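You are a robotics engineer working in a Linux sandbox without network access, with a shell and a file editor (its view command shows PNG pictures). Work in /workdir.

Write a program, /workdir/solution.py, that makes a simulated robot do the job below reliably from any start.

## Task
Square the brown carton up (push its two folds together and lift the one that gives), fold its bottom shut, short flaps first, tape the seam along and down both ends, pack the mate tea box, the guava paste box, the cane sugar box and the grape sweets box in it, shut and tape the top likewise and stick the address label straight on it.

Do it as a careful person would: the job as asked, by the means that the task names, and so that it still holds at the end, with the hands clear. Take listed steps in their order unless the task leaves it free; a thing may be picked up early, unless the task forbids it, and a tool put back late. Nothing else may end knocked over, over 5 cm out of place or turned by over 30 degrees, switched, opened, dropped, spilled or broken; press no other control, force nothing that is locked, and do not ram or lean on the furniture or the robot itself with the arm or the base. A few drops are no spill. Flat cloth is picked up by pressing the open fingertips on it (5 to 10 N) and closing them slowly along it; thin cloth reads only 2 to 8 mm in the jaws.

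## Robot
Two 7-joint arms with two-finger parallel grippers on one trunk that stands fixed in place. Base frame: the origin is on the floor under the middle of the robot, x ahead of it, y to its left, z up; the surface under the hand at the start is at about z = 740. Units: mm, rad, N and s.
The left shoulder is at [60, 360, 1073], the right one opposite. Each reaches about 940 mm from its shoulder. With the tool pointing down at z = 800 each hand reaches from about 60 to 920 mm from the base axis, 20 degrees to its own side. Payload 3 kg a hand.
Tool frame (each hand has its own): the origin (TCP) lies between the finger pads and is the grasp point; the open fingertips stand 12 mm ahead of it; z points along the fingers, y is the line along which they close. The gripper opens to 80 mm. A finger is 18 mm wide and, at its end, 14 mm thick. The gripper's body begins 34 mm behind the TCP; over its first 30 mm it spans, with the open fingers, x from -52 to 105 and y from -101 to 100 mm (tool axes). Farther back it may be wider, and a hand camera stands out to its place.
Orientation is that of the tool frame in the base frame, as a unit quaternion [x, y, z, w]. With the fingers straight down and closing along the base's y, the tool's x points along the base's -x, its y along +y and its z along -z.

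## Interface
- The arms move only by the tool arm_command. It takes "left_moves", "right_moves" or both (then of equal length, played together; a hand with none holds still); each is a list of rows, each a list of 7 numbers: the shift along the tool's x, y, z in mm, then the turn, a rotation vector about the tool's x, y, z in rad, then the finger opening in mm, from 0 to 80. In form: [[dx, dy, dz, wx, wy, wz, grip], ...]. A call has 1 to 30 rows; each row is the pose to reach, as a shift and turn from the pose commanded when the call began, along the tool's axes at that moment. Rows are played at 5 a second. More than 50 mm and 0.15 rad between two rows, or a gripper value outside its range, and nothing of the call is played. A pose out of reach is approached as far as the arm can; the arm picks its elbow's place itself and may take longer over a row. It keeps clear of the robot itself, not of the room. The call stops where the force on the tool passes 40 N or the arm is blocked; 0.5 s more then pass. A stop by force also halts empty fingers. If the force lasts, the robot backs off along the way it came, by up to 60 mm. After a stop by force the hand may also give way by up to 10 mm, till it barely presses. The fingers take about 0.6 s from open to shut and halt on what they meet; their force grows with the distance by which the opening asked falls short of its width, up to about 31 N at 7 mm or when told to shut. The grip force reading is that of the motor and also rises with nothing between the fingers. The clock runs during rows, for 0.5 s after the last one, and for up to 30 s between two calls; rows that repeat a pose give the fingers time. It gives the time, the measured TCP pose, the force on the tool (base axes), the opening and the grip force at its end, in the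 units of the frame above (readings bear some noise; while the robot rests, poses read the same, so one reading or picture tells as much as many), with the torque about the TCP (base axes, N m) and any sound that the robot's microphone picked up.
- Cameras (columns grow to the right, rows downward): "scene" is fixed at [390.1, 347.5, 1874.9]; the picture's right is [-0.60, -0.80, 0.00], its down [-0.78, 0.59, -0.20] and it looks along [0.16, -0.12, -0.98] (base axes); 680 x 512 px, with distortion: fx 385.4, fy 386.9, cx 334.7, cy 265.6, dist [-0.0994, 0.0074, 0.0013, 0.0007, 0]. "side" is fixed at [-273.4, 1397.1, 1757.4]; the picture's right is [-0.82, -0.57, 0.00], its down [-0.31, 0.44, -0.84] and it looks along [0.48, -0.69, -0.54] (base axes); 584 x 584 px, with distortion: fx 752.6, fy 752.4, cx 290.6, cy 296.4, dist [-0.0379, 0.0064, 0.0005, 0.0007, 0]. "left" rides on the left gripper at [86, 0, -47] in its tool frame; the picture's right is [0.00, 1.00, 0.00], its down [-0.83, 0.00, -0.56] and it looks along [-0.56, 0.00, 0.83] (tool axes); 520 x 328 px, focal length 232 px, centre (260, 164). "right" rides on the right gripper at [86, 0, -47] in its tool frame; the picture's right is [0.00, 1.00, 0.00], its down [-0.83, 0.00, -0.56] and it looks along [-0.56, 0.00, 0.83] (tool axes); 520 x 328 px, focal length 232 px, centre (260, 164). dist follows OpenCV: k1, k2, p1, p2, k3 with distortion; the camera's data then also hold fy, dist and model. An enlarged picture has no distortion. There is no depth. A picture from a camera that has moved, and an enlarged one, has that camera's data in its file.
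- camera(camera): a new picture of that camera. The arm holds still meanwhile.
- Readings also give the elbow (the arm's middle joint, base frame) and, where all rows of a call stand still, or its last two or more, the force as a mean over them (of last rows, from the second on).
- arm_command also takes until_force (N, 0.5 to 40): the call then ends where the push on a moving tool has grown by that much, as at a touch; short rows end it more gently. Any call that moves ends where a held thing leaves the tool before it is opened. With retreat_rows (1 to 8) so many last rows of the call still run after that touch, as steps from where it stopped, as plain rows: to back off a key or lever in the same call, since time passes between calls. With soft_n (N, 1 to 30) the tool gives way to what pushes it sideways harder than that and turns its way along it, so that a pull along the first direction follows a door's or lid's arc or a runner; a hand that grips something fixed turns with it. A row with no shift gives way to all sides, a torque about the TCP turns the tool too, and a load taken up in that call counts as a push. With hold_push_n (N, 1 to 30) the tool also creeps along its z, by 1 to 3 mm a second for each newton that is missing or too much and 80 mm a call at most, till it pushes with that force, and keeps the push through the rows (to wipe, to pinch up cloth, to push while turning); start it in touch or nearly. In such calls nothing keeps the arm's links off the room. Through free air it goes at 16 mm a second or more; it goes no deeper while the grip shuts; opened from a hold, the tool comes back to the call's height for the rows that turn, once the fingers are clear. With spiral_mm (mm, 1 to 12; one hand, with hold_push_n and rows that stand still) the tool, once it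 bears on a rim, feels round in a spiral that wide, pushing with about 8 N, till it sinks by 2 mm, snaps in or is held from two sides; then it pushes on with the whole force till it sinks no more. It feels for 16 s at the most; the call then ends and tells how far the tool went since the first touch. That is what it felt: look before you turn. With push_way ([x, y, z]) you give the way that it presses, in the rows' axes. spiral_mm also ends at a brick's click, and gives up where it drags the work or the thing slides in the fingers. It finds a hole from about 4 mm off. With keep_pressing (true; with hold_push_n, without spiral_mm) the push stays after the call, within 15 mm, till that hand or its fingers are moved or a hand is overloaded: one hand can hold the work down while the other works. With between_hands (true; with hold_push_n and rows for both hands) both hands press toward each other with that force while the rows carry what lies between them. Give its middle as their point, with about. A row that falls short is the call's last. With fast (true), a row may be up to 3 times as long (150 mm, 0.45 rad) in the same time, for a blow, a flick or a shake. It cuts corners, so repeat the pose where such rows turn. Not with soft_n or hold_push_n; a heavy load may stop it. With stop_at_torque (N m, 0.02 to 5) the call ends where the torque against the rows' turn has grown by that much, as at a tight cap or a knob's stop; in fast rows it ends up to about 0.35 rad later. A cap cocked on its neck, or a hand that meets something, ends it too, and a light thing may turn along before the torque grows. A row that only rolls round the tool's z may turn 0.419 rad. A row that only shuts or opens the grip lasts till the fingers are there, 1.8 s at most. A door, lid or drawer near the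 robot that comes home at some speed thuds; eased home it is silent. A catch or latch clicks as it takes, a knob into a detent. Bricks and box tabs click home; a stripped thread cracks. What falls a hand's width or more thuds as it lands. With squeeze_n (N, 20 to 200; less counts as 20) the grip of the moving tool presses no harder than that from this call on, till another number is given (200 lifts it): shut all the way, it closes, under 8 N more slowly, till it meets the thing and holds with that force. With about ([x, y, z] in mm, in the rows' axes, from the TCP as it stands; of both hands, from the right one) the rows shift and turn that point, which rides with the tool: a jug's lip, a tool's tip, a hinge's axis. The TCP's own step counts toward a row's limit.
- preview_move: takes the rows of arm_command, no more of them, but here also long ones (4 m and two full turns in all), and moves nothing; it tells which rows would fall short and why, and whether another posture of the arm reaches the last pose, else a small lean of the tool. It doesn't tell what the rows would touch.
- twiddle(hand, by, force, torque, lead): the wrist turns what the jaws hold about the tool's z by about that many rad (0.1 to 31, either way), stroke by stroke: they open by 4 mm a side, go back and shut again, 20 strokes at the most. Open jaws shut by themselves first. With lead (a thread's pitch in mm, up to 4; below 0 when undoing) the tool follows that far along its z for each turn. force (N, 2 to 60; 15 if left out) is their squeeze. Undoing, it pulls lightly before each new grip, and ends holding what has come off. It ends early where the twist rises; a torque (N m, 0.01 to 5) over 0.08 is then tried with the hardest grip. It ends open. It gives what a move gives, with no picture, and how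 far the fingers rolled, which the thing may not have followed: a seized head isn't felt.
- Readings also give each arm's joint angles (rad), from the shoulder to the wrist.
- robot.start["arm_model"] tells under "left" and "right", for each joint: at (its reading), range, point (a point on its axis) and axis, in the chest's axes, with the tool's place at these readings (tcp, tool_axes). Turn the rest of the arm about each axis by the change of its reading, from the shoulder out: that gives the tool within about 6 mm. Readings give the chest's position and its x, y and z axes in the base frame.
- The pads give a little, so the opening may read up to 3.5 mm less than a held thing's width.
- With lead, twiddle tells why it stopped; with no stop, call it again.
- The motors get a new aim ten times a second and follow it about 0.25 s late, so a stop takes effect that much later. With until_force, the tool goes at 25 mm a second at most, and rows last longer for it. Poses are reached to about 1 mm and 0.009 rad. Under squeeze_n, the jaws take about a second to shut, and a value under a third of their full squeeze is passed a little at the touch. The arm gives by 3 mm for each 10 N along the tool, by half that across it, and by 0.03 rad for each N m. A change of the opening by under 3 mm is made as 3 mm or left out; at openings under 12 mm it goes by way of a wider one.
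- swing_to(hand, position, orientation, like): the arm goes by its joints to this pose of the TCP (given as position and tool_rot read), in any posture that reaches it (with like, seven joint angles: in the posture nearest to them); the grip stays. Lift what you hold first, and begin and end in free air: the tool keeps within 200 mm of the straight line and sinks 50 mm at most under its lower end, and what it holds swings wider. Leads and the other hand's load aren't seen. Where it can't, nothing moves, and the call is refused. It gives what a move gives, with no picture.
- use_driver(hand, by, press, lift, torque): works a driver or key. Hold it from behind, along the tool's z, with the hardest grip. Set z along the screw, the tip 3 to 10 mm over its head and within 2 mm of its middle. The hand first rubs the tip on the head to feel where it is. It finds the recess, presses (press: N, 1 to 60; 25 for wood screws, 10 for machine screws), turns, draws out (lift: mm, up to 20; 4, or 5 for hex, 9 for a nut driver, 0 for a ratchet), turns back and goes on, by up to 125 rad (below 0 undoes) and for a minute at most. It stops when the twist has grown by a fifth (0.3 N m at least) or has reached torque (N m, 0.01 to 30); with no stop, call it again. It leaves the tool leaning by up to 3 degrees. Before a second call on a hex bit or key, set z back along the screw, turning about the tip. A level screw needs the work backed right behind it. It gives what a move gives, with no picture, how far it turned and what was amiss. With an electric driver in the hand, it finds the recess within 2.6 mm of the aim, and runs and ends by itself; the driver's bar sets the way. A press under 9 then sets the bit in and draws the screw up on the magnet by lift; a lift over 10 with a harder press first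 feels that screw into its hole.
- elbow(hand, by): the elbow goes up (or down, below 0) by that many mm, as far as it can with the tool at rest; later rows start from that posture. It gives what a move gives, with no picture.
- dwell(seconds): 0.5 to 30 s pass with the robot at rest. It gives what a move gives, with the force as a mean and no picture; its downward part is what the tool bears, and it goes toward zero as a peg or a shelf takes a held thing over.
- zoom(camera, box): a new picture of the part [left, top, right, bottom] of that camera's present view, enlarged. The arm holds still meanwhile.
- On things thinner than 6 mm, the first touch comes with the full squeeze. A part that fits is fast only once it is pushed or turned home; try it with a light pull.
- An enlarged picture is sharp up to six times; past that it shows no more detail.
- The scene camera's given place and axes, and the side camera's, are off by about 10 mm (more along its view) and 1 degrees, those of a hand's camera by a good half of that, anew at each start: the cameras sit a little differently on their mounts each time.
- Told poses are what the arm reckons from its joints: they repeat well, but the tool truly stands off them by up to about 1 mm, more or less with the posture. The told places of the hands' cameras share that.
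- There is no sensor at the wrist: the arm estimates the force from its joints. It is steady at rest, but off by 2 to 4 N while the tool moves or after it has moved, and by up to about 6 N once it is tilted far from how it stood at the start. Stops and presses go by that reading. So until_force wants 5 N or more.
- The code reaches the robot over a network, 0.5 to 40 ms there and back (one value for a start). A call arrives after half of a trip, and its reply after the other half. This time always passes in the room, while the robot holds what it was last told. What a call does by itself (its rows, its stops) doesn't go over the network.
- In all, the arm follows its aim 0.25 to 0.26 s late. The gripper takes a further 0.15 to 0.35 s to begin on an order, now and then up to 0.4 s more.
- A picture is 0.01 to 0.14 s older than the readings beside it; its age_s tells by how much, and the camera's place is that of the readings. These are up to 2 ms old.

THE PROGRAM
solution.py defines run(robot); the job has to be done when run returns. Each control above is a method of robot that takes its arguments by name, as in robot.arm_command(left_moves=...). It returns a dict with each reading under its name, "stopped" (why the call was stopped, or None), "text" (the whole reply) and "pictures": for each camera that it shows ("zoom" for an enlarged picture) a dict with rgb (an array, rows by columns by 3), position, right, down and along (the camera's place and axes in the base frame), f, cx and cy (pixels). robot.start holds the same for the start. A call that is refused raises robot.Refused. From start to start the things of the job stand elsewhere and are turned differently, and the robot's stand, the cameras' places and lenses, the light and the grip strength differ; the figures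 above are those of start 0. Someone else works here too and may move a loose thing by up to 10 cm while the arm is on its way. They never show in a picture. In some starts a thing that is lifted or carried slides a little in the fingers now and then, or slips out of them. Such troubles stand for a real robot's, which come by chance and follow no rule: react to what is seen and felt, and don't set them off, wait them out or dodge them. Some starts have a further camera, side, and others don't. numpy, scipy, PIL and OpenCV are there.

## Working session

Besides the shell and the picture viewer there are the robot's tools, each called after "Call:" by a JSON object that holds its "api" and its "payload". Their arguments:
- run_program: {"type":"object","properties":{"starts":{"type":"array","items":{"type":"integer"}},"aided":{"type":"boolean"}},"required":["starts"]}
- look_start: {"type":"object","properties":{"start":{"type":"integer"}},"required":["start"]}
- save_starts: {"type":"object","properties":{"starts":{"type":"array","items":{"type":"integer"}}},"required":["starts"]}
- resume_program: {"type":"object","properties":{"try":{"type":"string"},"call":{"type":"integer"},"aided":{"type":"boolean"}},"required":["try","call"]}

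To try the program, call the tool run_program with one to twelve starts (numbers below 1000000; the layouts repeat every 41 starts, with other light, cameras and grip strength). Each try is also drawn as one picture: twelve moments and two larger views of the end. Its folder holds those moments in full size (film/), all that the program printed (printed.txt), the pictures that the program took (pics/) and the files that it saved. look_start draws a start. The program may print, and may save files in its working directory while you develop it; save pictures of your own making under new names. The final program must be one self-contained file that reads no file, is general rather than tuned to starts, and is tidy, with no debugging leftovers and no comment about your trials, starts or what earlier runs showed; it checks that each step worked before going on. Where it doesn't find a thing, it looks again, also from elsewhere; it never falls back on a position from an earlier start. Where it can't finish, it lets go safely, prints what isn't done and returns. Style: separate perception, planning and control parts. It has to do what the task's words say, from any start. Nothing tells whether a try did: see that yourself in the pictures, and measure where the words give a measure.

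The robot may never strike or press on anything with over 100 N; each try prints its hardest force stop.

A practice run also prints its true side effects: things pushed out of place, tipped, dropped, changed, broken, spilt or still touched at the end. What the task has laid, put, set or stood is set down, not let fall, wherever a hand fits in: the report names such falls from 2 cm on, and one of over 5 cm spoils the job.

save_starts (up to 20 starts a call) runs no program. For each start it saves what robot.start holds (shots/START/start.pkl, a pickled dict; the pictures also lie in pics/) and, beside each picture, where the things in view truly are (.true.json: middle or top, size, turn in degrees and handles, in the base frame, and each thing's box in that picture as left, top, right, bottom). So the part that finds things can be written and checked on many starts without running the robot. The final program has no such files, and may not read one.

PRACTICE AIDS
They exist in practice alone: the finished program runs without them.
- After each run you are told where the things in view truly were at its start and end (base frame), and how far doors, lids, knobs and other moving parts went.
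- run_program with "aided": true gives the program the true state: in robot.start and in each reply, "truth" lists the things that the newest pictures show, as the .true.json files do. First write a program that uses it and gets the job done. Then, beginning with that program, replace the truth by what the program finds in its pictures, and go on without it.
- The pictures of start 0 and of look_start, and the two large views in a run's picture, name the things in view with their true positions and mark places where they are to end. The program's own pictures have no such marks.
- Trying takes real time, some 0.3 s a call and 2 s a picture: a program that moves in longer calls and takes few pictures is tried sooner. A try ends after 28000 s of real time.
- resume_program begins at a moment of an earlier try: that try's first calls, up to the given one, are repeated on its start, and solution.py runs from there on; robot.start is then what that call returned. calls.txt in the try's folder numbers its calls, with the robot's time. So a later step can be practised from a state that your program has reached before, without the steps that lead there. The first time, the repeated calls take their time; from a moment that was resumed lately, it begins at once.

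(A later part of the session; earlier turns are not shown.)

```bash
cd /workdir; sed -n 315,425p src/60_job.py; cat src/50_control.py src/52_mover.py
```

```text
        self.outcomes = [replace(carton, flaps=(angle, angle, 90, 90)) for angle in (first / 2, 0)]
        expect(not arms.move(together(folding), until_force=20, speed=35), 'the long flaps jam on the short ones')
        arms.wait(4)
        arms.work(together([long_flap_poses(carton, 60, 4), long_flap_poses(carton, 30, 8)]), speed=60)
        self.eyes.see_carton(replace(carton, flaps=(50, 50, 90, 90)))

    def hold_carton(self, along, lean):
        """Press both long flaps down with the left hand."""
        poses = [holding_pose(self.carton, along, lean, height) for height in (62, 4, -3)]
        self.mover.travel({'left': poses}, {'left': HOLDING_OPENING})
        self.arms.work({'left': poses[1]})
        self.arms.work({'left': poses[2]}, speed=15, settle=1)
        self.hold = along, lean, self.arms.pose('left')[2, 3]

    def keep_hold(self):
        """A stop of one hand makes the other let up too; then the flaps have to be pressed down anew."""
        along, lean, height = self.hold
        if self.arms.pose('left')[2, 3] > height + 1.5:
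            self.arms.work({'left': raised(self.arms.aim['left'], 70)}, speed=60)
            self.hold_carton(along, lean)

    def release_carton(self):
        self.arms.work({'left': raised(self.arms.aim['left'], 70)}, speed=60)
        self.mover.park('left')

    def tip_over(self):
        if self.carton.standing:
            self.carry_between_hands(tipping_hands, *plan_tipping(self.carton))
            expect(not self.carton.standing, 'the carton is still upside down')

    def carry_between_hands(self, hands, frames, goal):
        """Take the carton through some frames; `hands` gives the hands' poses for a frame and a gap."""
        arms, start = self.arms, self.carton.frame
        path = [hands(pose, -6) for pose in frames]
        leaving = [hands(frames[-1], gap) for gap in (8, 40)]
        self.mover.travel(together([hands(start, 50)] + path[::3] + leaving[1:]), both(SQUEEZING_OPENING))
        self.eyes.confirm_carton(*HANDS)
        self.outcomes = [goal]
        with on_setback(self.mover.part):
            arms.move(hands(start, 6), speed=80)
            arms.work(hands(start, -6), speed=15, settle=1)
            arms.work(together(path[:-1]), speed=70, spin=25)
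            arms.work(path[-1], speed=20, spin=10, settle=1)
            arms.work(together(leaving), speed=50)
        self.eyes.see_carton(goal, self.carton)

    def spread(self):
        arms, carton = self.arms, self.carton
        bending = [spreading_poses(carton, angle) for angle in (0, 20, 40, 60, 80, 92)]
        ready = spreading_poses(carton, 0, 10)
        above = {hand: raised(pose, 50) for hand, pose in ready.items()}
        self.mover.travel(together([above] + bending[::2]), both(80))
        self.eyes.confirm_carton(*HANDS)
        self.outcomes = [replace(carton, flaps=(angle, angle, 0, 0)) for angle in (-52, -26)]
        arms.move(ready, speed=50)
        arms.work(together(bending))
        arms.wait(8)
        arms.work(together(bending[:1:-1] + [spreading_poses(carton, 30)]), speed=60)
        expect(max(self.eyes.see_carton(*self.outcomes).flaps[:2]) < -35, 'the flaps do not stay open')

    # ---- the tape

    def tape(self):
        if is_taped(self.eyes.views, self.carton):
            return
        self.straighten()
        if not can_tape(self.carton, self.mover.models['right']):
            self.slide_to(self.spot - (0, 0, 2))
            expect(can_tape(self.carton, self.mover.models['right']), "the carton is out of the tape gun's reach")
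        self.hold_carton(60, 25)
        self.eyes.see_carton(replace(self.carton, flaps=SHUT), hands=['right'])
        with on_setback(self.withdraw_gun):
            self.take_gun()
            self.lay_tape()
        self.put_gun_back()
        self.eyes.see_carton()
        expect(is_taped(self.eyes.views, self.carton), 'the tape does not run along the seam and down both ends')

    def tidy_gun(self):
        """See to it that the gun lies where it was first taken from."""
        def at_home():
            distance, angle = apart(self.eyes.see_thing('gun', 'right'), self.gun_home)
            return distance < 25 and angle < 12

        if self.gun_home is not None and not at_home():
            self.take_gun()
            self.put_gun_back()
            self.eyes.see_carton()
            expect(at_home(), 'the tape gun is not back in its place')
        self.gun_home = None

    def holds_gun(self):
        return self.gun_home is not None and self.arms.holds('right', GUN_HANDLE_WIDTH)

    def gun_seat(self):
        return find_gun_seat(*self.eyes.look('right'), self.arms.pose('right'))

    def take_gun(self):
        arms, gun = self.arms, self.eyes.see_thing('gun', 'right')
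        grasp = gun_grasp(gun, self.room, self.carton.shape())
        self.mover.travel({'right': [backed(grasp, 45), grasp] + lifting_path(gun)}, {'right': 50})
        self.eyes.confirm_thing('gun', 'right', 'red', gun_red_shape())
        expect(not arms.move({'right': grasp}, settle=1, until_force=15), 'the fingers do not get round the handle')
        arms.grip({'right': 0}, squeeze_n=200)
        self.gun_home = gun if self.gun_home is None else self.gun_home
        self.gun_pitch = self.gun_angle('pitch', lambda pitch: lifting_path(gun, pitch)[1:])
        arms.work({'right': lifting_path(gun, self.gun_pitch)}, speed=50, spin=15, settle=1)
        expect(self.holds_gun(), 'the tape gun is not in the hand')

    def gun_angle(self, kind, path_for):
        """The most suitable angle of the gun for which there is room and reach."""
# ======================================================================== control

class Arms:
    """Moves the two arms and keeps track of what they were told and what they report."""

    ROWS_PER_SECOND = 5
    ROWS_PER_CALL = 30

    def __init__(self, robot):
        self.robot = robot
        self.readings = robot.start
        self.sounds = []
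        self.aim = {hand: self.pose(hand) for hand in HANDS}
        self.opening = {hand: float(np.clip(self.width(hand), 0, 80)) for hand in HANDS}

    def call(self, control, **arguments):
        reply = getattr(self.robot, control)(**arguments)
        if 'left_position' in reply:
            self.readings = reply
        self.sounds += [line for line in reply['text'].splitlines() if line.startswith('heard')]
        return reply

    def pose(self, hand):
        rotation = Rotation.from_quat(self.readings[hand + '_tool_rot']).as_matrix()
        return frame(rotation, self.readings[hand + '_position'])

    def force(self, hand):
        return np.array(self.readings[hand + '_contact_force'])

    def width(self, hand):
        return self.readings[hand + '_grip_width']

    def strength(self, hand):
        return self.readings[hand + '_grip_force']

    def holds(self, hand, width):
        """Whether the fingers press on something about that wide."""
        return self.strength(hand) > 2.5 and self.opening[hand] < width and abs(self.width(hand) - width) < 8

    def joints(self, hand):
        return np.array(self.readings[hand + '_joint angles'])

    def picture(self, hand):
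        """A picture from a hand's camera, with the pose of that hand."""
        return self.call('camera', camera=hand)['pictures'][hand], self.pose(hand)

    def wait(self, seconds):
        self.call('dwell', seconds=seconds)

    def move(self, paths, speed=150.0, spin=35.0, opening=None, settle=0, knocks=0, **options):
        """Play poses through together; `paths` maps hands to a pose or to equally long lists.

        Returns whether a touch that was asked for has ended the move. After so many `knocks` the move
        goes on at half its speed; any other stop is a setback, and so is a hand that falls short.
        """
        self.opening.update(opening or {})
        rows = self._rows(paths, speed, spin, settle)
        count = len(next(iter(rows.values())))
        for part in np.array_split(np.arange(count), -(-count // self.ROWS_PER_CALL)):
            moves = {hand + '_moves': self._moves(hand, [poses[i] for i in part]) for hand, poses in rows.items()}
            reply = self.call('arm_command', **moves, **options)
            stopped = reply['stopped'] or ''
            short = [hand for hand, poses in rows.items() if self._fell_short(hand, poses[part[-1]], reply)]
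            for hand, poses in rows.items():
                self.aim[hand] = self.pose(hand) if stopped or hand in short else poses[part[-1]]
            if stopped and 'until_force' in options and 'left the tool' not in stopped:
                return True
            if knocks and 'passed its limit' in stopped:
                row = re.search(r'row (\d+)', stopped)
                rest = {hand: poses[part[int(row[1]) - 1 if row else -1]:] for hand, poses in rows.items()}
                return self.move(rest, speed / 2, spin / 2, knocks=knocks - 1, **options)
            if stopped or short:
                raise Setback(stopped) if stopped else Shortfall(f'the {short[0]} hand fell short of its aim')
        return False

    def work(self, paths, speed=40.0, **options):
        """Move in touch with the carton, where an edge that slips past a finger may give a knock."""
        return self.move(paths, speed, knocks=2, **options)

    def grip(self, openings, settle=3, **options):
        """Move the fingers alone; whether they hold anything is for the caller to check."""
        with suppress(Setback):
            self.work({hand: self.aim[hand] for hand in openings}, opening=openings, settle=settle, **options)

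    def grip_gently(self, hand, width):
        """Shut the fingers on a soft thing, only as far as it takes to carry it."""
        self.grip({hand: width + 3}, settle=0, squeeze_n=20)
        self.grip({hand: width - 3})
        if self.strength(hand) < 5.5:
            self.grip({hand: width - 6})

    def raise_elbow(self, hand):
        self.call('elbow', hand=hand, by=150)

    def resume_aim(self, *hands):
        """A stop shifts the commanded pose by an untold amount; in free air the measured pose gives it back."""
        for hand in hands:
            distance, angle = apart(self.aim[hand], self.pose(hand))
            if distance > 1.8 or angle > 0.8:
                self.aim[hand] = self.pose(hand)

    def can_follow(self, paths):
        """Whether the arms, from their present postures, reach all poses of their paths."""
        for hand, path in paths.items():
            text = self.call('preview_move', **{hand + '_moves': self._moves(hand, path)})['text']
            if 'fall short' in text and 'other arm' not in text:
                return False
        return True

    def swing(self, hand, pose, posture):
        """Go to a pose by the joints, through free air; False if there is no way."""
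        try:
            reply = self.call('swing_to', hand=hand, position=pose[:3, 3].tolist(), like=posture.tolist(),
                              orientation=Rotation.from_matrix(pose[:3, :3]).as_quat().tolist())
        except self.robot.Refused:
            return False
        self.aim[hand] = self.pose(hand) if reply['stopped'] else pose
        if reply['stopped']:
            raise Setback(reply['stopped'])
        return True

    def _rows(self, paths, speed, spin, settle):
        paths = {hand: [path] if isinstance(path, np.ndarray) else list(path) for hand, path in paths.items()}
        per_row = vec(min(speed, 240), min(spin, 41)) / self.ROWS_PER_SECOND
        rows = {hand: [] for hand in paths}
        last = dict(self.aim)
        for goals in zip(*paths.values()):
            goals = dict(zip(paths, goals))
            count = max(1, int(np.ceil(max(np.max(apart(last[hand], goals[hand]) / per_row) for hand in goals))))
            for hand, goal in goals.items():
                rows[hand] += [blend(last[hand], goal, share) for share in np.linspace(0, 1, count + 1)[1:]]
            last = goals
        return {hand: poses + poses[-1:] * settle for hand, poses in rows.items()}

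    def _moves(self, hand, poses):
        """The rows for some poses; their rotation vectors grow on past a half turn instead of flipping."""
        rows, turned = [], np.zeros(3)
        for pose in poses:
            step = inverse(self.aim[hand]) @ pose
            short = rotation_vector(step[:3, :3])
            long = short * (1 - 2 * np.pi / max(np.linalg.norm(short), 1e-9))
            turned = min(short, long, key=lambda way: np.linalg.norm(way - turned)) if short.any() else short
            rows.append([*step[:3, 3].tolist(), *turned.tolist(), float(self.opening[hand])])
        return rows

    def _fell_short(self, hand, goal, reply):
        distance, angle = apart(self.pose(hand), goal)
        if 'out of reach' in reply['text']:
            return distance > 5 or angle > 2
        return distance > 18 + 0.3 * np.linalg.norm(self.force(hand)) or angle > 8


class Mover:
    """Takes the hands from one piece of work to the next, high over the table."""

    CRUISE = 1130.0

    def __init__(self, arms, room):
        self.arms, self.room = arms, room
        start = arms.robot.start
        chest = frame(np.transpose(start['chest axes']), start['chest position'])
        self.models = {hand: Arm(start['arm_model'][hand], chest, SIDE[hand]) for hand in HANDS}
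        self.height = self.CRUISE

    def go(self, paths, opening=None):
        """Move through free air: briskly, but gently with the tape gun, which sags in the fingers if jerked."""
        arms = self.arms
        if any(arms.holds(hand, GUN_HANDLE_WIDTH) for hand in paths):
            arms.move(paths, 90, 28, settle=1)
        elif opening or any(max(apart(arms.aim[hand], pose)) > 1 for hand in paths for pose in paths[hand]):
            arms.move(paths, 240, 41, opening, settle=1)

    def aloft(self, hand, pose, joints):
        """The way up to cruising height and the posture there; it bends toward the shoulder if the arm runs out."""
        model = self.models[hand]
        rise = max(self.height + 60 * abs(pose[2, 1]) - pose[2, 3], 0)
        for straight, drawn in itertools.product((0.5, 0.3, 0.15), range(0, 240, 30)):
            way = [raised(pose, straight * rise), shifted(pose, rise * Z + drawn * model.inward(pose))]
            track = model.follow([pose] + way, joints)
            if (track is not None and track[:, 3].min() > min(0.6, joints[3] - 0.2)
                    and track[-1, 3] > min(0.75, joints[3] - 0.05)):
                return way, track[-1]
        return [raised(pose, 50), raised(pose, 100)], joints

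    def rise(self, *hands):
        with suppress(Shortfall):
            self.go({hand: self.aloft(hand, self.arms.aim[hand], self.arms.joints(hand))[0] for hand in hands})
        self.arms.resume_aim(*hands)

    def travel(self, paths, opening=None, more=()):
        """Bring hands to the first poses of their paths, in postures that can follow those paths."""
        self.rise(*paths)
        highs, descents = {}, {}
        for hand, path in paths.items():
            model = self.models[hand]
            comfort, track = model.best_track(path, self.room, more)
            if track is None:
                raise Setback(f"the work is out of the {hand} arm's reach")
            (via, high), posture = self.aloft(hand, path[0], track[0])
            if not self.leads_to(hand, [high], [via] + path, comfort - 0.15, more):
                self.swing(hand, high, posture)
            highs[hand], descents[hand] = [high], [via, path[0]]
        self.go(highs, opening)
        self.go(descents)

    def leads_to(self, hand, way, path, comfort, more):
        """Whether an arm, as it stands, can go a way and then follow a path with that much comfort."""
        model, joints = self.models[hand], self.arms.joints(hand)
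        across = model.follow([self.arms.aim[hand]] + way, joints)
        return (model.comfort(across, self.room) > min(0.2, comfort, model.comfort(joints[None], self.room) - 0.05)
                and model.comfort(model.follow(way[-1:] + path, across[-1]), self.room, more) > comfort
                and self.arms.can_follow({hand: way + path}))

    def bring(self, hand, name, in_hand, path, more):
        """Carry a thing to the first pose of a path, no higher than need be."""
        model, start = self.models[hand], self.arms.aim[hand]
        points = np.vstack([carry(in_hand, outline(own_shape(name))), hand_points([np.eye(4)], 50)])
        comfort, track = model.best_track(path, self.room, more)
        for drawn, rise in itertools.product((0, 0.6), range(0, 330, 30)) if track is not None else ():
            height = min(start[2, 3], path[0][2, 3]) + rise
            first, last = (max(height - pose[2, 3], 0) for pose in (start, path[0]))
            way = model.arc([shifted(start, first * (Z + drawn * model.inward(start))), raised(path[0], last)],
                            [self.arms.joints(hand), track[0]])
            if way:
                swept = np.vstack([carry(pose, points) for pose in densified(way, 20, 8)])
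                if (self.room.clearance(swept, [name], more) > 15 and swept[:, 2].min() > TABLE + 3
                        and self.leads_to(hand, way, path, min(comfort - 0.15, 0.1), more)):
                    return self.go({hand: way + path[:1]})
        return self.travel({hand: path}, more=more)

    def retreat(self, hand, path):
        """Go back to the start of a path from wherever on it the hand is."""
        nearest = np.argmin([sum(apart(self.arms.aim[hand], pose)) for pose in path])
        self.arms.work({hand: path[nearest::-1]})

    def part(self):
        """Draw the hands apart."""
        aim = self.arms.aim
        line = 35 * unit((aim['left'] - aim['right'])[:3, 3] * (1, 1, 0))
        self.arms.work({hand: shifted(aim[hand], SIDE[hand] * line) for hand in HANDS})

    def swing(self, hand, pose, posture):
        """Change an arm's posture. Failing a direct way, the other hand makes room, then the arm goes in stages."""
        arms, other = self.arms, HANDS[hand == 'left']
        if arms.swing(hand, pose, posture):
            return
        aside = arms.aim[other]
        if aside[2, 3] > self.CRUISE - 10 and SIDE[other] * aside[1, 3] < 450:
            arms.move({other: frame(aside[:3, :3], (520, 500 * SIDE[other], aside[2, 3]))}, speed=240)
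        for _ in range(12):
            if arms.swing(hand, pose, posture):
                return
            stages = self.models[hand].stages(arms.joints(hand), posture, min(self.height, arms.aim[hand][2, 3]))
            if not any(arms.swing(hand, *stage) for stage in stages):
                break
        raise Setback(f'the {hand} arm finds no way to its work')

    def park(self, *hands):
        self.travel({hand: [frame(pointing_down(90 * SIDE[hand]), (440, 570 * SIDE[hand], self.height))]
                     for hand in hands})
```

```bash
cd /workdir; cat src/42_moves.py
```

```text
class Squaring:
    """Pushing the flat carton's folds together, so that it opens as a diamond on its lower crease.

    The `leading` hand has the fold of the lower long wall, the `trailing` hand the other one.
    """

    # opening of the carton, lift of the lower long wall, lean of the two hands, push
    STAGES = ((6, 0, 4.5, 4.5, 32), (12, 0, 5, 5, 28), (20, 2, 6, 5, 22), (30, 6, 8, 4, 18), (45, 14, 10, 2, 14),
              (60, 22, 13, 0, 0), (75, 28, 16, 0, 0), (90, 34, 20, 0, 0), (105, 39, 26, -3, 0),
              (115, 42, 32, -5, 0), (125, 44, 38, -5, 0), (133, 46, 43, -5, 0))
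    RETURN = ((110, 40, 30, -3), (95, 34, 24, 0), (88, 22, 25, 0), (86, 11, 28, 0))
    OPENING = 30
    PLACES = (0, -20, 20, -35, 35)     # along the folds

    def __init__(self, carton, along):
        self.base = carton.ground @ frame(origin=(along, -LONG / 2 - SHORT / 2 * sin(carton.skew), TABLE + 4))
        self.leading, self.trailing = HANDS if self.base[1, 1] > 0 else HANDS[::-1]
        opened = 90 + carton.skew
        self.beginning = (opened, 0, 4.5, 4.5)
        self.stages = [(angle, lift * np.interp(angle - opened, (0, 2 * opened), (0, 1)), *rest)
                       for angle, lift, *rest in self.STAGES if angle > opened + 3]

    def poses(self, opened, lift, lead_lean, trail_lean, press=0.0):
        lead = LONG * vec(0, cos(lift), sin(lift))
        trail = SHORT * vec(0, -cos(opened - lift), sin(opened - lift))
        out = unit(lead - trail) * (BOARD * sin(opened / 2) - press)
        return {self.leading: self._on_fold(lead + out, pointing_down(90, lead_lean), min(1 + 2 * lift, 6)),
                self.trailing: self._on_fold(trail - out, pointing_down(-90, -trail_lean), min(7 + lift, 10))}

    def _on_fold(self, fold, rotation, below):
        return self.base @ fingertips(rotation, fold + FINGER[0] / 2 * rotation[:, 0] + below * rotation[:, 2])

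    def hover(self, height):
        """The hands beside the folds, not yet touching."""
        poses = self.poses(*self.beginning, press=-6)
        return {hand: raised(pose, height + (hand == self.trailing) * 0.5) for hand, pose in poses.items()}

    def leaving(self, press):
        """The leading finger lets its fold slide down; then both hands draw away."""
        last = self.poses(*self.RETURN[-1], press)
        out = self.base[:3, 1]
        return [{self.leading: shifted(backed(last[self.leading], back), aside * out),
                 self.trailing: shifted(last[self.trailing], -away * out)}
                for back, aside, away in ((0, 14, 12), (25, 14, 35))]

    def path(self, hand):
        stages = [stage[:4] for stage in self.stages[::-2][::-1]] + list(self.RETURN)
        return [self.hover(60)[hand], self.hover(0)[hand]] + [self.poses(*stage)[hand] for stage in stages]

    def clearance(self, room):
        return min(room.clearance(hand_points(self.path(hand), self.OPENING)) for hand in HANDS)

    def result(self, skew):
        """The carton as it lies afterward, if it keeps that skew."""
        centre = carry(self.base, (0, LONG / 2 + SHORT / 2 * sin(skew), 0))
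        return lying_carton(*centre[:2], yaw_of(self.base), skew)


def plan_squaring(carton, room):
    """The place along the folds at which the hands have the most room."""
    return max((Squaring(carton, along) for along in Squaring.PLACES),
               key=lambda plan: min(plan.clearance(room), 8))


def plan_drag(carton, room):
    """The shortest shift of the flat carton that leaves the hands room at its folds."""
    own = outline(carton.shape(), 12)
    hands = [np.vstack([hand_points(Squaring(carton, along).path(hand)[1:4], Squaring.OPENING) for hand in HANDS])
             for along in Squaring.PLACES[::3] + Squaring.PLACES[-1:]]
    feet, at_first = carry(carton.ground, grid((-70, 70), (-110, 110), (0,))), min(room.clearance(own), 4)

    def merit(shift):
        if not room.on_table(feet + shift).all():
            return -np.inf
        swept = room.clearance(np.vstack([own + shift / 2, own + shift]))
        return (min(max(room.clearance(points + shift) for points in hands), 8) - np.linalg.norm(shift) / 40
                + 3 * min(swept - at_first, 0))

    coarse = max(grid(range(-120, 41, 20), range(-45, 46, 15), (0,)), key=merit)
    return max(coarse + grid((-10, 0, 10), (-8, -4, 0, 4, 8), (0,)), key=merit)


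def carried(carton, goal, room, steps=8):
    """Frames that take a carton to a goal, low over the table and clear of what stands on it."""
    own = carry(inverse(carton.frame), outline(carton.shape(), 4))
    frames = []
    for share in np.linspace(0, 1, steps + 1):
        pose = blend(carton.frame, goal, share)
        pose = raised(pose, TABLE + 30 - carry(pose, own)[:, 2].min())
        while 0 < share < 1 and room.clearance(carry(pose, own)) < 18 and pose[2, 3] < TABLE + 300:
            pose = raised(pose, 15)
        frames.append(pose)
    for i in range(1, steps):
        frames[i] = at_height(frames[i], max(frames[i][2, 3], frames[i - 1][2, 3] - 25, frames[i + 1][2, 3] - 25))
    return frames


@dataclass
class Carry:
    hand: str
    grasp: np.ndarray
    path: list
    goal: Carton


def plan_stand_up(carton, spot, room, arms):
    """Pinch the upper long flap of the lying carton and stand it at the spot, that flap's end up."""
    goal = standing_carton(*spot, carton.other_flaps == SHUT)
    options = []
    for hand, slant, along, roll in itertools.product(HANDS, (0, -25, 25, -45, 45), (0, -45, 45), (90, -90)):
        rotation = turn(X, slant) @ pointing_down(roll)
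        own = frame(rotation, (SHORT / 2 * cos(carton.skew) + BOARD / 2, SHORT / 2 * sin(carton.skew) + along,
                               DEPTH / 2 + FLAP - 22 * cos(slant)))
        options.append((abs(slant) / 300 + abs(along) / 900, hand, own))
    frames = carried(carton, goal.frame, room)
    best, best_merit = None, -np.inf
    for penalty, hand, own in sorted(options, key=lambda option: option[0]):
        if best_merit > 0.5 - penalty:
            break
        grasp = carton.frame @ own
        path = [pose @ own for pose in frames] + [goal.frame @ own]
        approach = [raised(backed(grasp, 55), 150), backed(grasp, 55), grasp]
        gap = room.clearance(hand_points(approach + path, 50))
        comfort, _ = arms[hand].best_track(approach + path[::2] + path[-1:], room)
        if comfort + min(gap - 10, 0) / 30 - penalty > best_merit:
            best, best_merit = Carry(hand, grasp, path, goal), comfort + min(gap - 10, 0) / 30 - penalty
    if best is None:
        raise Setback('no arm can stand the carton up from where it lies')
    return best


def short_flap_poses(carton, angle, gap=0.0):
    """Both shut hands on the short flaps; they begin at the sharp corners, which squares the carton."""
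    radius = np.interp(angle, (0, 60, 90, 120, 150), (55, 50, 40, 32, 30))
    lean, twist = np.interp(angle, (0, 60, 110, 150), (50, 40, 22, 10)), np.interp(angle, (60, 100), (10, 22))
    aside = np.interp(angle, (20, 60), (np.clip(1.3 * carton.skew, -15, 15), 0))
    poses = {}
    for hand, side in SIDE.items():
        crease = vec(side * aside, side * (LONG + BOARD) / 2, carton.crease - STEP)
        up, out = vec(0, -side * sin(angle), cos(angle)), vec(0, side * cos(angle), sin(angle))
        rotation = pointing_down(180 - side * twist, 0, -side * lean)
        poses[hand] = carton.ground @ touching(rotation, crease + radius * up, out, 0, BOARD / 2 + gap)
    return poses


LONG_FLAP_SIDE = {'left': 1, 'right': -1}     # the left hand takes the far flap, the right one the near flap
STAGGER = 40.0                                # each hand works this far to its own side


def long_flap_poses(carton, angle, gap=0.0):
    """Both hands outside the long flaps: against the edge of one that leans out, else on its face."""
    poses = {}
    for hand, side in LONG_FLAP_SIDE.items():
        rotation = pointing_down(90 - 90 * side, np.interp(angle, (0, 60), (0, 5 if side > 0 else 28)))
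        crease = vec(side * (SHORT + BOARD) / 2, side * STAGGER, carton.crease)
        up, out = vec(-side * sin(angle), 0, cos(angle)), vec(side * cos(angle), 0, sin(angle))
        if angle < 0:
            edge = crease + FLAP * up + (FINGER[0] / 2 + BOARD / 2 + gap) * side * X
            pose = fingertips(rotation, edge - 16 * Z)
        else:
            radius = np.interp(angle, (0, 30, 50, 70, 88), (58, 52, 48, 42, 38))
            pose = touching(rotation, crease + radius * up, out, 80, BOARD / 2 + gap)
        poses[hand] = carton.ground @ pose
    return poses


def spreading_poses(carton, angle, gap=0.0):
    """Both open hands inside the long flaps, side by side, bending them outward."""
    poses = {}
    for hand, side in LONG_FLAP_SIDE.items():
        crease = vec(side * SHORT / 2, side * STAGGER, carton.crease)
        up, inward = vec(side * sin(angle), 0, cos(angle)), vec(-side * cos(angle), 0, sin(angle))
        rotation = pointing_down(90 - 90 * side, 0 if side > 0 else 15)
        poses[hand] = carton.ground @ touching(rotation, crease + 56 * up, inward, 80, BOARD / 2 + gap)
    return poses


HOLDING_OPENING = 72


def holding_pose(carton, along, lean, height):
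    """The left hand astride the seam, its fingertips at a height over the shut flaps."""
    return carton.ground @ fingertips(pointing_down(90, lean), vec(0, along, carton.crease + 2 + height))


def gun_grasp(gun, room, more=()):
    """The grasp on the gun's handle, leaning no more than the things beside it ask for."""
    grasps = [gun @ GUN_GRIP @ frame(turn(X, lean)) for lean in (0, 6, -6, 12, -12)]
    return max(grasps, key=lambda grasp: min(room.clearance(hand_points([grasp], 50), ['gun'], more), 6))


def lifting_path(gun, pitch=30.0, gap=1.0, drawn=2.2):
    """Raise the gun's tail first: while the gun is level enough to sag, the table is just under its nose."""
    own = outline(gun_shape(), 2)
    poses = [gun @ frame(turn(Y, angle), (-drawn * angle, 0, 0)) for angle in np.linspace(10, pitch, 4)]
    return [raised(pose @ GUN_GRIP, TABLE + gap - carry(pose, own)[:, 2].min()) for pose in poses]


def lowering_path(grasp, lifting, seat):
    """The way back down for a hand that has come to hold the gun at `seat`."""
    return [pose @ seat for pose in [raised(lifting[-1], 40), *lifting[::-1], grasp]]


def plan_gun_rest(home, seat, room, carton, arm):
    """A place near its home for a gun that hangs by its tail, and the way there: from upright, nose to the robot."""
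    own = outline(gun_shape(), 12)
    middle = (own.min(0) + own.max(0))[:2] / 2
    changes = grid(range(-180, 61, 30), range(-180, 181, 30), range(-90, 91, 15))
    for dx, dy, yaw in sorted(changes, key=np.linalg.norm):
        gun = shifted(home @ planar(*middle, 180 + yaw) @ planar(*-middle, 0), (dx, dy, 0))
        if room.on_table(carry(gun, own)).all() and room.clearance(carry(gun, own), ['gun'], carton.shape()) > 12:
            grasp = gun_grasp(gun, room, carton.shape())
            down, up = lowering_path(grasp, lifting_path(gun, 75, 5, 0), seat), [grasp] + lifting_path(gun)
            if (room.clearance(hand_points(densified(down + up), 50), ['gun'], carton.shape()) > 3
                    and all(arm.best_track(path, room, carton.shape())[0] > 0.1 for path in (down, up))):
                return gun, down
    raise Setback('there is no place to lay the tape gun down')


# Weak fingers let a level gun sag, and a push across the gun prises them open. So the weaker they are,
# the more steeply they lift it and the more squarely they hold it to the carton's ends.
GUN_ANGLES = {'pitch': (50, 30), 'right end': (62, 32), 'left end': (-87, -75)}


def gun_angles(kind, strength):
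    """The angle that suits a grip of some strength, then easier ones down to that for a strong grip."""
    weak, strong = GUN_ANGLES[kind]
    wanted = np.interp(strength, (18, 25), (weak, strong))
    return np.linspace(wanted, strong, 1 + int(np.ceil(abs(wanted - strong) / 6)))


def taping_pose(carton, along, height, slant):
    """The gun's roller over the seam, at a height from the shut flaps; it leads the hand by `slant`."""
    forward = vec(0, sin(slant), -cos(slant))
    rotation = np.c_[forward, np.cross(-X, forward), -X]
    roller = vec(0, along, carton.crease + 2 + height)
    return carton.ground @ frame(rotation, roller - rotation @ GUN_ROLLER) @ GUN_GRIP


def taping_course(carton):
    """The main poses of the taping."""
    end = HALF_LONG
    stations = ((-end - 40, -20, 32), (-end - 20, -45, 32), (-end, 17, 15), (end - 9, 8, -20),
                (end + 16, 6, -75), (end + 2, -48, -75), (end + 30, 60, -50), (0, 70, -20))
    return [taping_pose(carton, *station) for station in stations]


SQUEEZING_OPENING = 36


def squeezing_poses(rotations, point, pose, gap):
    """Both hands against the end walls of a carton with that frame, at a point given for the left one."""
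    return {hand: pose @ touching(rotations[hand], point * (1, side, 1), side * Y, SQUEEZING_OPENING, gap)
            for hand, side in SIDE.items()}


def sliding_hands(pose, gap):
    rotations = {hand: pointing_down(90 * side, 32) for hand, side in SIDE.items()}
    return squeezing_poses(rotations, vec(0, HALF_LONG, DEPTH / 2 - 28), pose, gap + 2)


def tipping_hands(pose, gap):
    rotations = {hand: turn(Y, 62) @ np.c_[-Z, side * X, -side * Y] @ turn(Y, -6) for hand, side in SIDE.items()}
    return squeezing_poses(rotations, vec(28 - HALF_SHORT, HALF_LONG, DEPTH / 2 - 36), pose, gap)


def plan_tipping(carton):
    """The frames through which the carton is laid on its far wall, and how it then lies."""
    place = carry(carton.ground, (max(12, 585 - carton.frame[0, 3]), 0, 0))
    goal = lying_carton(*place[:2], yaw_of(carton.ground), shut_behind=True)
    own = carry(inverse(carton.frame), outline(carton.shape(), 2))
    end = goal.frame @ frame(turn(Y, 180))
    frames = [blend(carton.frame, end, share) for share in np.linspace(0, 1, 10)]
    return [raised(pose, TABLE + 14 - carry(pose, own)[:, 2].min()) for pose in frames] + [end], goal


PACKING_LEAN = 26.0              # lets the hand's camera pass over the near wall


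def box_grasps(name, pose, rolls=(0,)):
    """The grasps across a box, with the hand leaning away from its camera.

    A hand that is rolled to one side reaches farther; the box then comes round between the closing fingers.
    """
    top, fingers = BOXES[name][1][2] / 2, outline(finger_shape(80), 2)
    grasps = [pose @ planar(0, 0, heading) @ frame(pointing_down(0, -lean, roll), (6, 0, top - 3 - abs(roll) / 3))
              for roll in rolls for lean in (PACKING_LEAN, 18) for heading in (0, 180)]
    return [raised(grasp, max(TABLE + 2 - carry(grasp, fingers)[:, 2].min(), 0)) for grasp in grasps]


def picking_gap(name, grasp, room, carton):
    return room.clearance(hand_points([raised(grasp, rise) for rise in (0, 55, 110)], 80), [name], carton.bulk())


def plan_box_pick(name, box, room, carton, arm, failed=()):
    """The way to a box, and on into the carton if that needs no change of posture; None without room or reach."""
    def rated(grasp):
        pick = [raised(grasp, 55), grasp]
        onward = [at_height(grasp, carton.crease + 150), *reaching_path(carton, 0, TABLE + 50)[::4]]
        gap = picking_gap(name, grasp, room, carton)
        merit = min(gap, 6) / 10 + 2 * grasp[2, 2] - sum(max(apart(grasp, other)) < 5 for other in failed)
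        for path, penalty in ((pick + onward, 0), (pick, 0.8)) if gap > 0 else ():
            comfort, track = arm.best_track(path, room, carton.shape())
            links = -np.inf if track is None else arm.link_gap(track[:2], room, carton.shape())
            if links > -5:
                yield merit + comfort + min(links, 15) / 40 - penalty, path

    for roll in (0, 8, 16, 24):
        options = [option for grasp in box_grasps(name, box, {roll, -roll}) for option in rated(grasp)]
        if options:
            return max(options, key=lambda option: option[0])[1]
    return None


def lies_flat(box):
    return abs(box[2, 2]) > 0.9


def height_of(name, box):
    return np.abs(box[2, :3]) @ BOXES[name][1]


def box_shifts(name, room, carton, arm):
    """The shifts over the table, shortest first, that take a box to a place where it can be grasped."""
    box = room.things[name]
    rim = outline(placed(box, own_shape(name)), 8)
    flat = box if lies_flat(box) else planar(*box[:2, 3], azimuth(box[:3, 2]) + 90, TABLE + BOXES[name][1][2] / 2)
    for shift in sorted(grid(range(-160, 161, 20), range(-160, 161, 20), [0]), key=np.linalg.norm)[1:]:
        gaps = [room.clearance(rim + share * shift, [name], carton.shape()) for share in np.linspace(0, 1, 9)]
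        goal = shifted(flat, shift)
        if (min(gaps) > min(gaps[0] - 1, 4) and room.on_table(rim + 1.2 * shift).all()
                and max(picking_gap(name, grasp, room, carton) for grasp in box_grasps(name, goal)) > 15
                and plan_box_pick(name, goal, room, carton, arm)):
            yield shift


def box_pushes(name, room, carton, arm):
    """Ways in which fingertips can make a box fit to be grasped: the normal of the face touched, and their points.

    A box that stands on a narrow face is tipped over, if there is room for that; else it is dragged by its top.
    """
    box, thickness = room.things[name], BOXES[name][1][2]
    height = height_of(name, box)
    top = box[:3, 3] + height / 2 * Z
    ways = () if lies_flat(box) else (box[:3, 2], -box[:3, 2])
    for ahead in sorted(ways, key=lambda way: way @ (top - (600, 350, 0))):
        edge, axis = top - height * Z + thickness / 2 * ahead, np.cross(Z, ahead)
        fallen = (outline(placed(box, own_shape(name)), 8) - edge) @ turn(axis, 90).T + edge
        if room.clearance(fallen, [name], carton.shape()) > 3 and room.on_table(fallen).all():
            arc = [edge + turn(axis, angle) @ ((height - 9) * Z - thickness * ahead) for angle in range(0, 61, 15)]
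            yield -ahead, [arc[0] - 8 * ahead] + arc
    for shift in itertools.islice(box_shifts(name, room, carton, arm), 3):
        yield Z, [top + 4 * Z, top - 2 * Z, top - 2 * Z + shift]


def plan_box_push(name, room, carton, arm):
    """The way of the shut hand for the first push that it has room and reach for."""
    for normal, points in box_pushes(name, room, carton, arm):
        for lean, heading in itertools.product((0, -15, 15, -30, 30, 45), range(0, 360, 30)):
            poses = [touching(pointing_down(heading, lean), point, normal, 0) for point in points]
            path = [raised(poses[0], 45), *poses, raised(poses[-1], 50)]
            swept = hand_points(densified([raised(poses[0], 120)] + path, 40), 0)
            if (room.clearance(swept, [name], carton.bulk()) > 4 and (normal @ Z or lean == 0)
                    and arm.best_track(path, room, carton.shape())[0] > 0):
                return path
    raise Setback(f'there is no way to get at the {name}')


def box_in_hand(box, grasp):
    """How a box sits in the hand once its sides lie flat against the pads."""
    seen = inverse(grasp) @ box
    across = seen[:3, 1] * np.sign(seen[1, 1])
    return frame(cv2.Rodrigues(np.cross(across, Y))[0]) @ seen


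def inside_pose(carton, roll, z):
    """The hand in the carton, which its body all but fills; each degree of roll swings the fingers 1 mm along y."""
    rotation = turn(X, -roll) @ pointing_down(0, -PACKING_LEAN)
    return carton.ground @ planar(0, 0, 180) @ frame(rotation, (18, 67 * rotation[1, 2], z))


def reaching_path(carton, roll, z):
    """The hand's way down into the carton, to a height or till its camera nears the flap."""
    stations = ((0, carton.crease + 150), (0, carton.crease + 60), (0, max(carton.crease - 6, z + 25)),
                (roll, z + 20), (roll, max(z, TABLE + 41)))
    return [inside_pose(carton, *station) for station in stations]


def packing_path(carton, name, in_hand, roll, floor):
    """The way down that leaves a box standing at the height `floor`."""
    lowest = carry(inside_pose(carton, roll, 0) @ in_hand, corners(BOXES[name][1]))[:, 2].min()
    return reaching_path(carton, roll, floor - lowest)


def nudging_path(carton, end):
    """The shut fingers go down beside a box; opening, they will slide it to that end of the carton."""
    stations = ((-9 * end, TABLE + 85), (-9 * end, TABLE + 75), (-9 * end, TABLE + 45), (0, TABLE + 41))
    return [inside_pose(carton, *station) for station in stations]


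def peering_pose(carton, z):
    """The left hand's camera straight over the carton."""
    return carton.ground @ frame(pointing_down(90, -20), (0, -62, z))


LABEL_PITCH = 52.0               # how far the fingers that take the label point down
LABEL_BITE = 11.0
LABEL_OPENING = 30


def label_rotation(camera):
    """Fingers ahead along x and down, one above the other, with the camera to the left (1) or right (-1)."""
    return turn(Y, LABEL_PITCH) @ np.c_[camera * Y, camera * Z, X]


def peeling_path(label, camera):
    """Hook the lower finger under the label's free end, bend that end up to the fingers' slope, and peel."""
    rotation, third = label_rotation(camera), LABEL[0] / 3
    ahead, up = rotation[:, 2], camera * rotation[:, 1]
    end = vec(-LABEL[0] / 2, 0, 0)
    hook = end + LABEL_BITE * ahead + (LABEL_OPENING / 2 - 4) * up
    pinch = end + third * X - (third - LABEL_BITE) * ahead
    points = [hook - 60 * ahead, hook - 25 * ahead, hook, pinch, pinch + (0, 0, 40), pinch + (-10, 0, 135)]
    return [label @ fingertips(rotation, point) for point in points]


LABEL_PLACE = vec(-32, 0, 0)     # the label's middle on the carton's top


def laying_path(carton, camera):
    """Touch the hanging end of the label down, then lay the rest back along the seam."""
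    rotation = turn(Z, 90) @ label_rotation(camera)
    stations = ((170, 190), (47, 150), (47, 100), (46, 80), (68, 58), (82, 39), (88, 26))
    return [carton.ground @ fingertips(rotation, LABEL_PLACE + (0, LABEL[0] / 2 - back, carton.crease + 2 + height))
            for back, height in stations]


def plan_peeling(label, carton, room, arm):
    """The side for the hand's camera and the way to the label, with the way on to the carton if that suits the arm."""
    options = [(side, peeling_path(label, side) + onward, penalty)
               for side in (1, -1) for onward, penalty in ((laying_path(carton, side), 0), ([], 0.35))]
    return max(options, key=lambda option: arm.best_track(option[1], room)[0] - option[2])[:2]


def taping_yaw(y):
    """How a carton at this y has to be turned for the right arm to reach both of its ends with the gun."""
    return (y - 25) / 9


def can_tape(carton, arm):
    return arm.best_track(taping_course(carton), Room())[1] is not None


DRIFT = vec(4, 1, -2.5)          # how far a carton may wander from its spot while it is shut


def in_reach(spot, arms):
    """Whether, with some to spare, the left arm gets behind the far flap at a spot and the right one can tape there."""
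    spread = standing_carton(*spot, True, (-60, -60, 0, 0))
    behind = arms['left'].best_track([long_flap_poses(spread, -60, 25)['left']], Room())[1]
    return behind is not None and all(can_tape(standing_carton(*place, False), arms['right'])
                                      for place in (spot, spot + DRIFT))


def plan_spot(room, arms):
    """Where the carton stands for the work: in easy reach, and out of the way of all that is picked up."""
    picks = [[hand_points([grasp], 80) for grasp in box_grasps(name, room.things[name])] for name in BOXES]
    picks.append([hand_points([gun_grasp(room.things['gun'], room)], 50)])

    def merit(spot):
        carton = standing_carton(*spot, True, (-55, -55, 0, 0))
        bulk = carton.bulk()
        feet = carry(carton.ground, grid((-HALF_SHORT - 8, HALF_SHORT), (-HALF_LONG, HALF_LONG), (0,)))
        behind = hand_points([long_flap_poses(carton, -60, 8)['left']], 80)
        gaps = [room.clearance(outline(carton.shape(), 12)), room.clearance(behind)]
        gaps += [max(distance_to(bulk, points).min() for points in options) for options in picks]
        return (np.minimum(gaps, 25).sum() + 3 * np.minimum(gaps, 8).sum() - 300 * np.sum(~room.on_table(feet))
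                - abs(spot[0] - 575) / 4 - abs(spot[1] - 15) / 8)

    spots = [vec(x, y, taping_yaw(y)) for x in range(545, 666, 15) for y in range(-75, 61, 15)]
    spots.sort(key=merit, reverse=True)
    return next((spot for spot in spots if in_reach(spot, arms)), spots[0])
```

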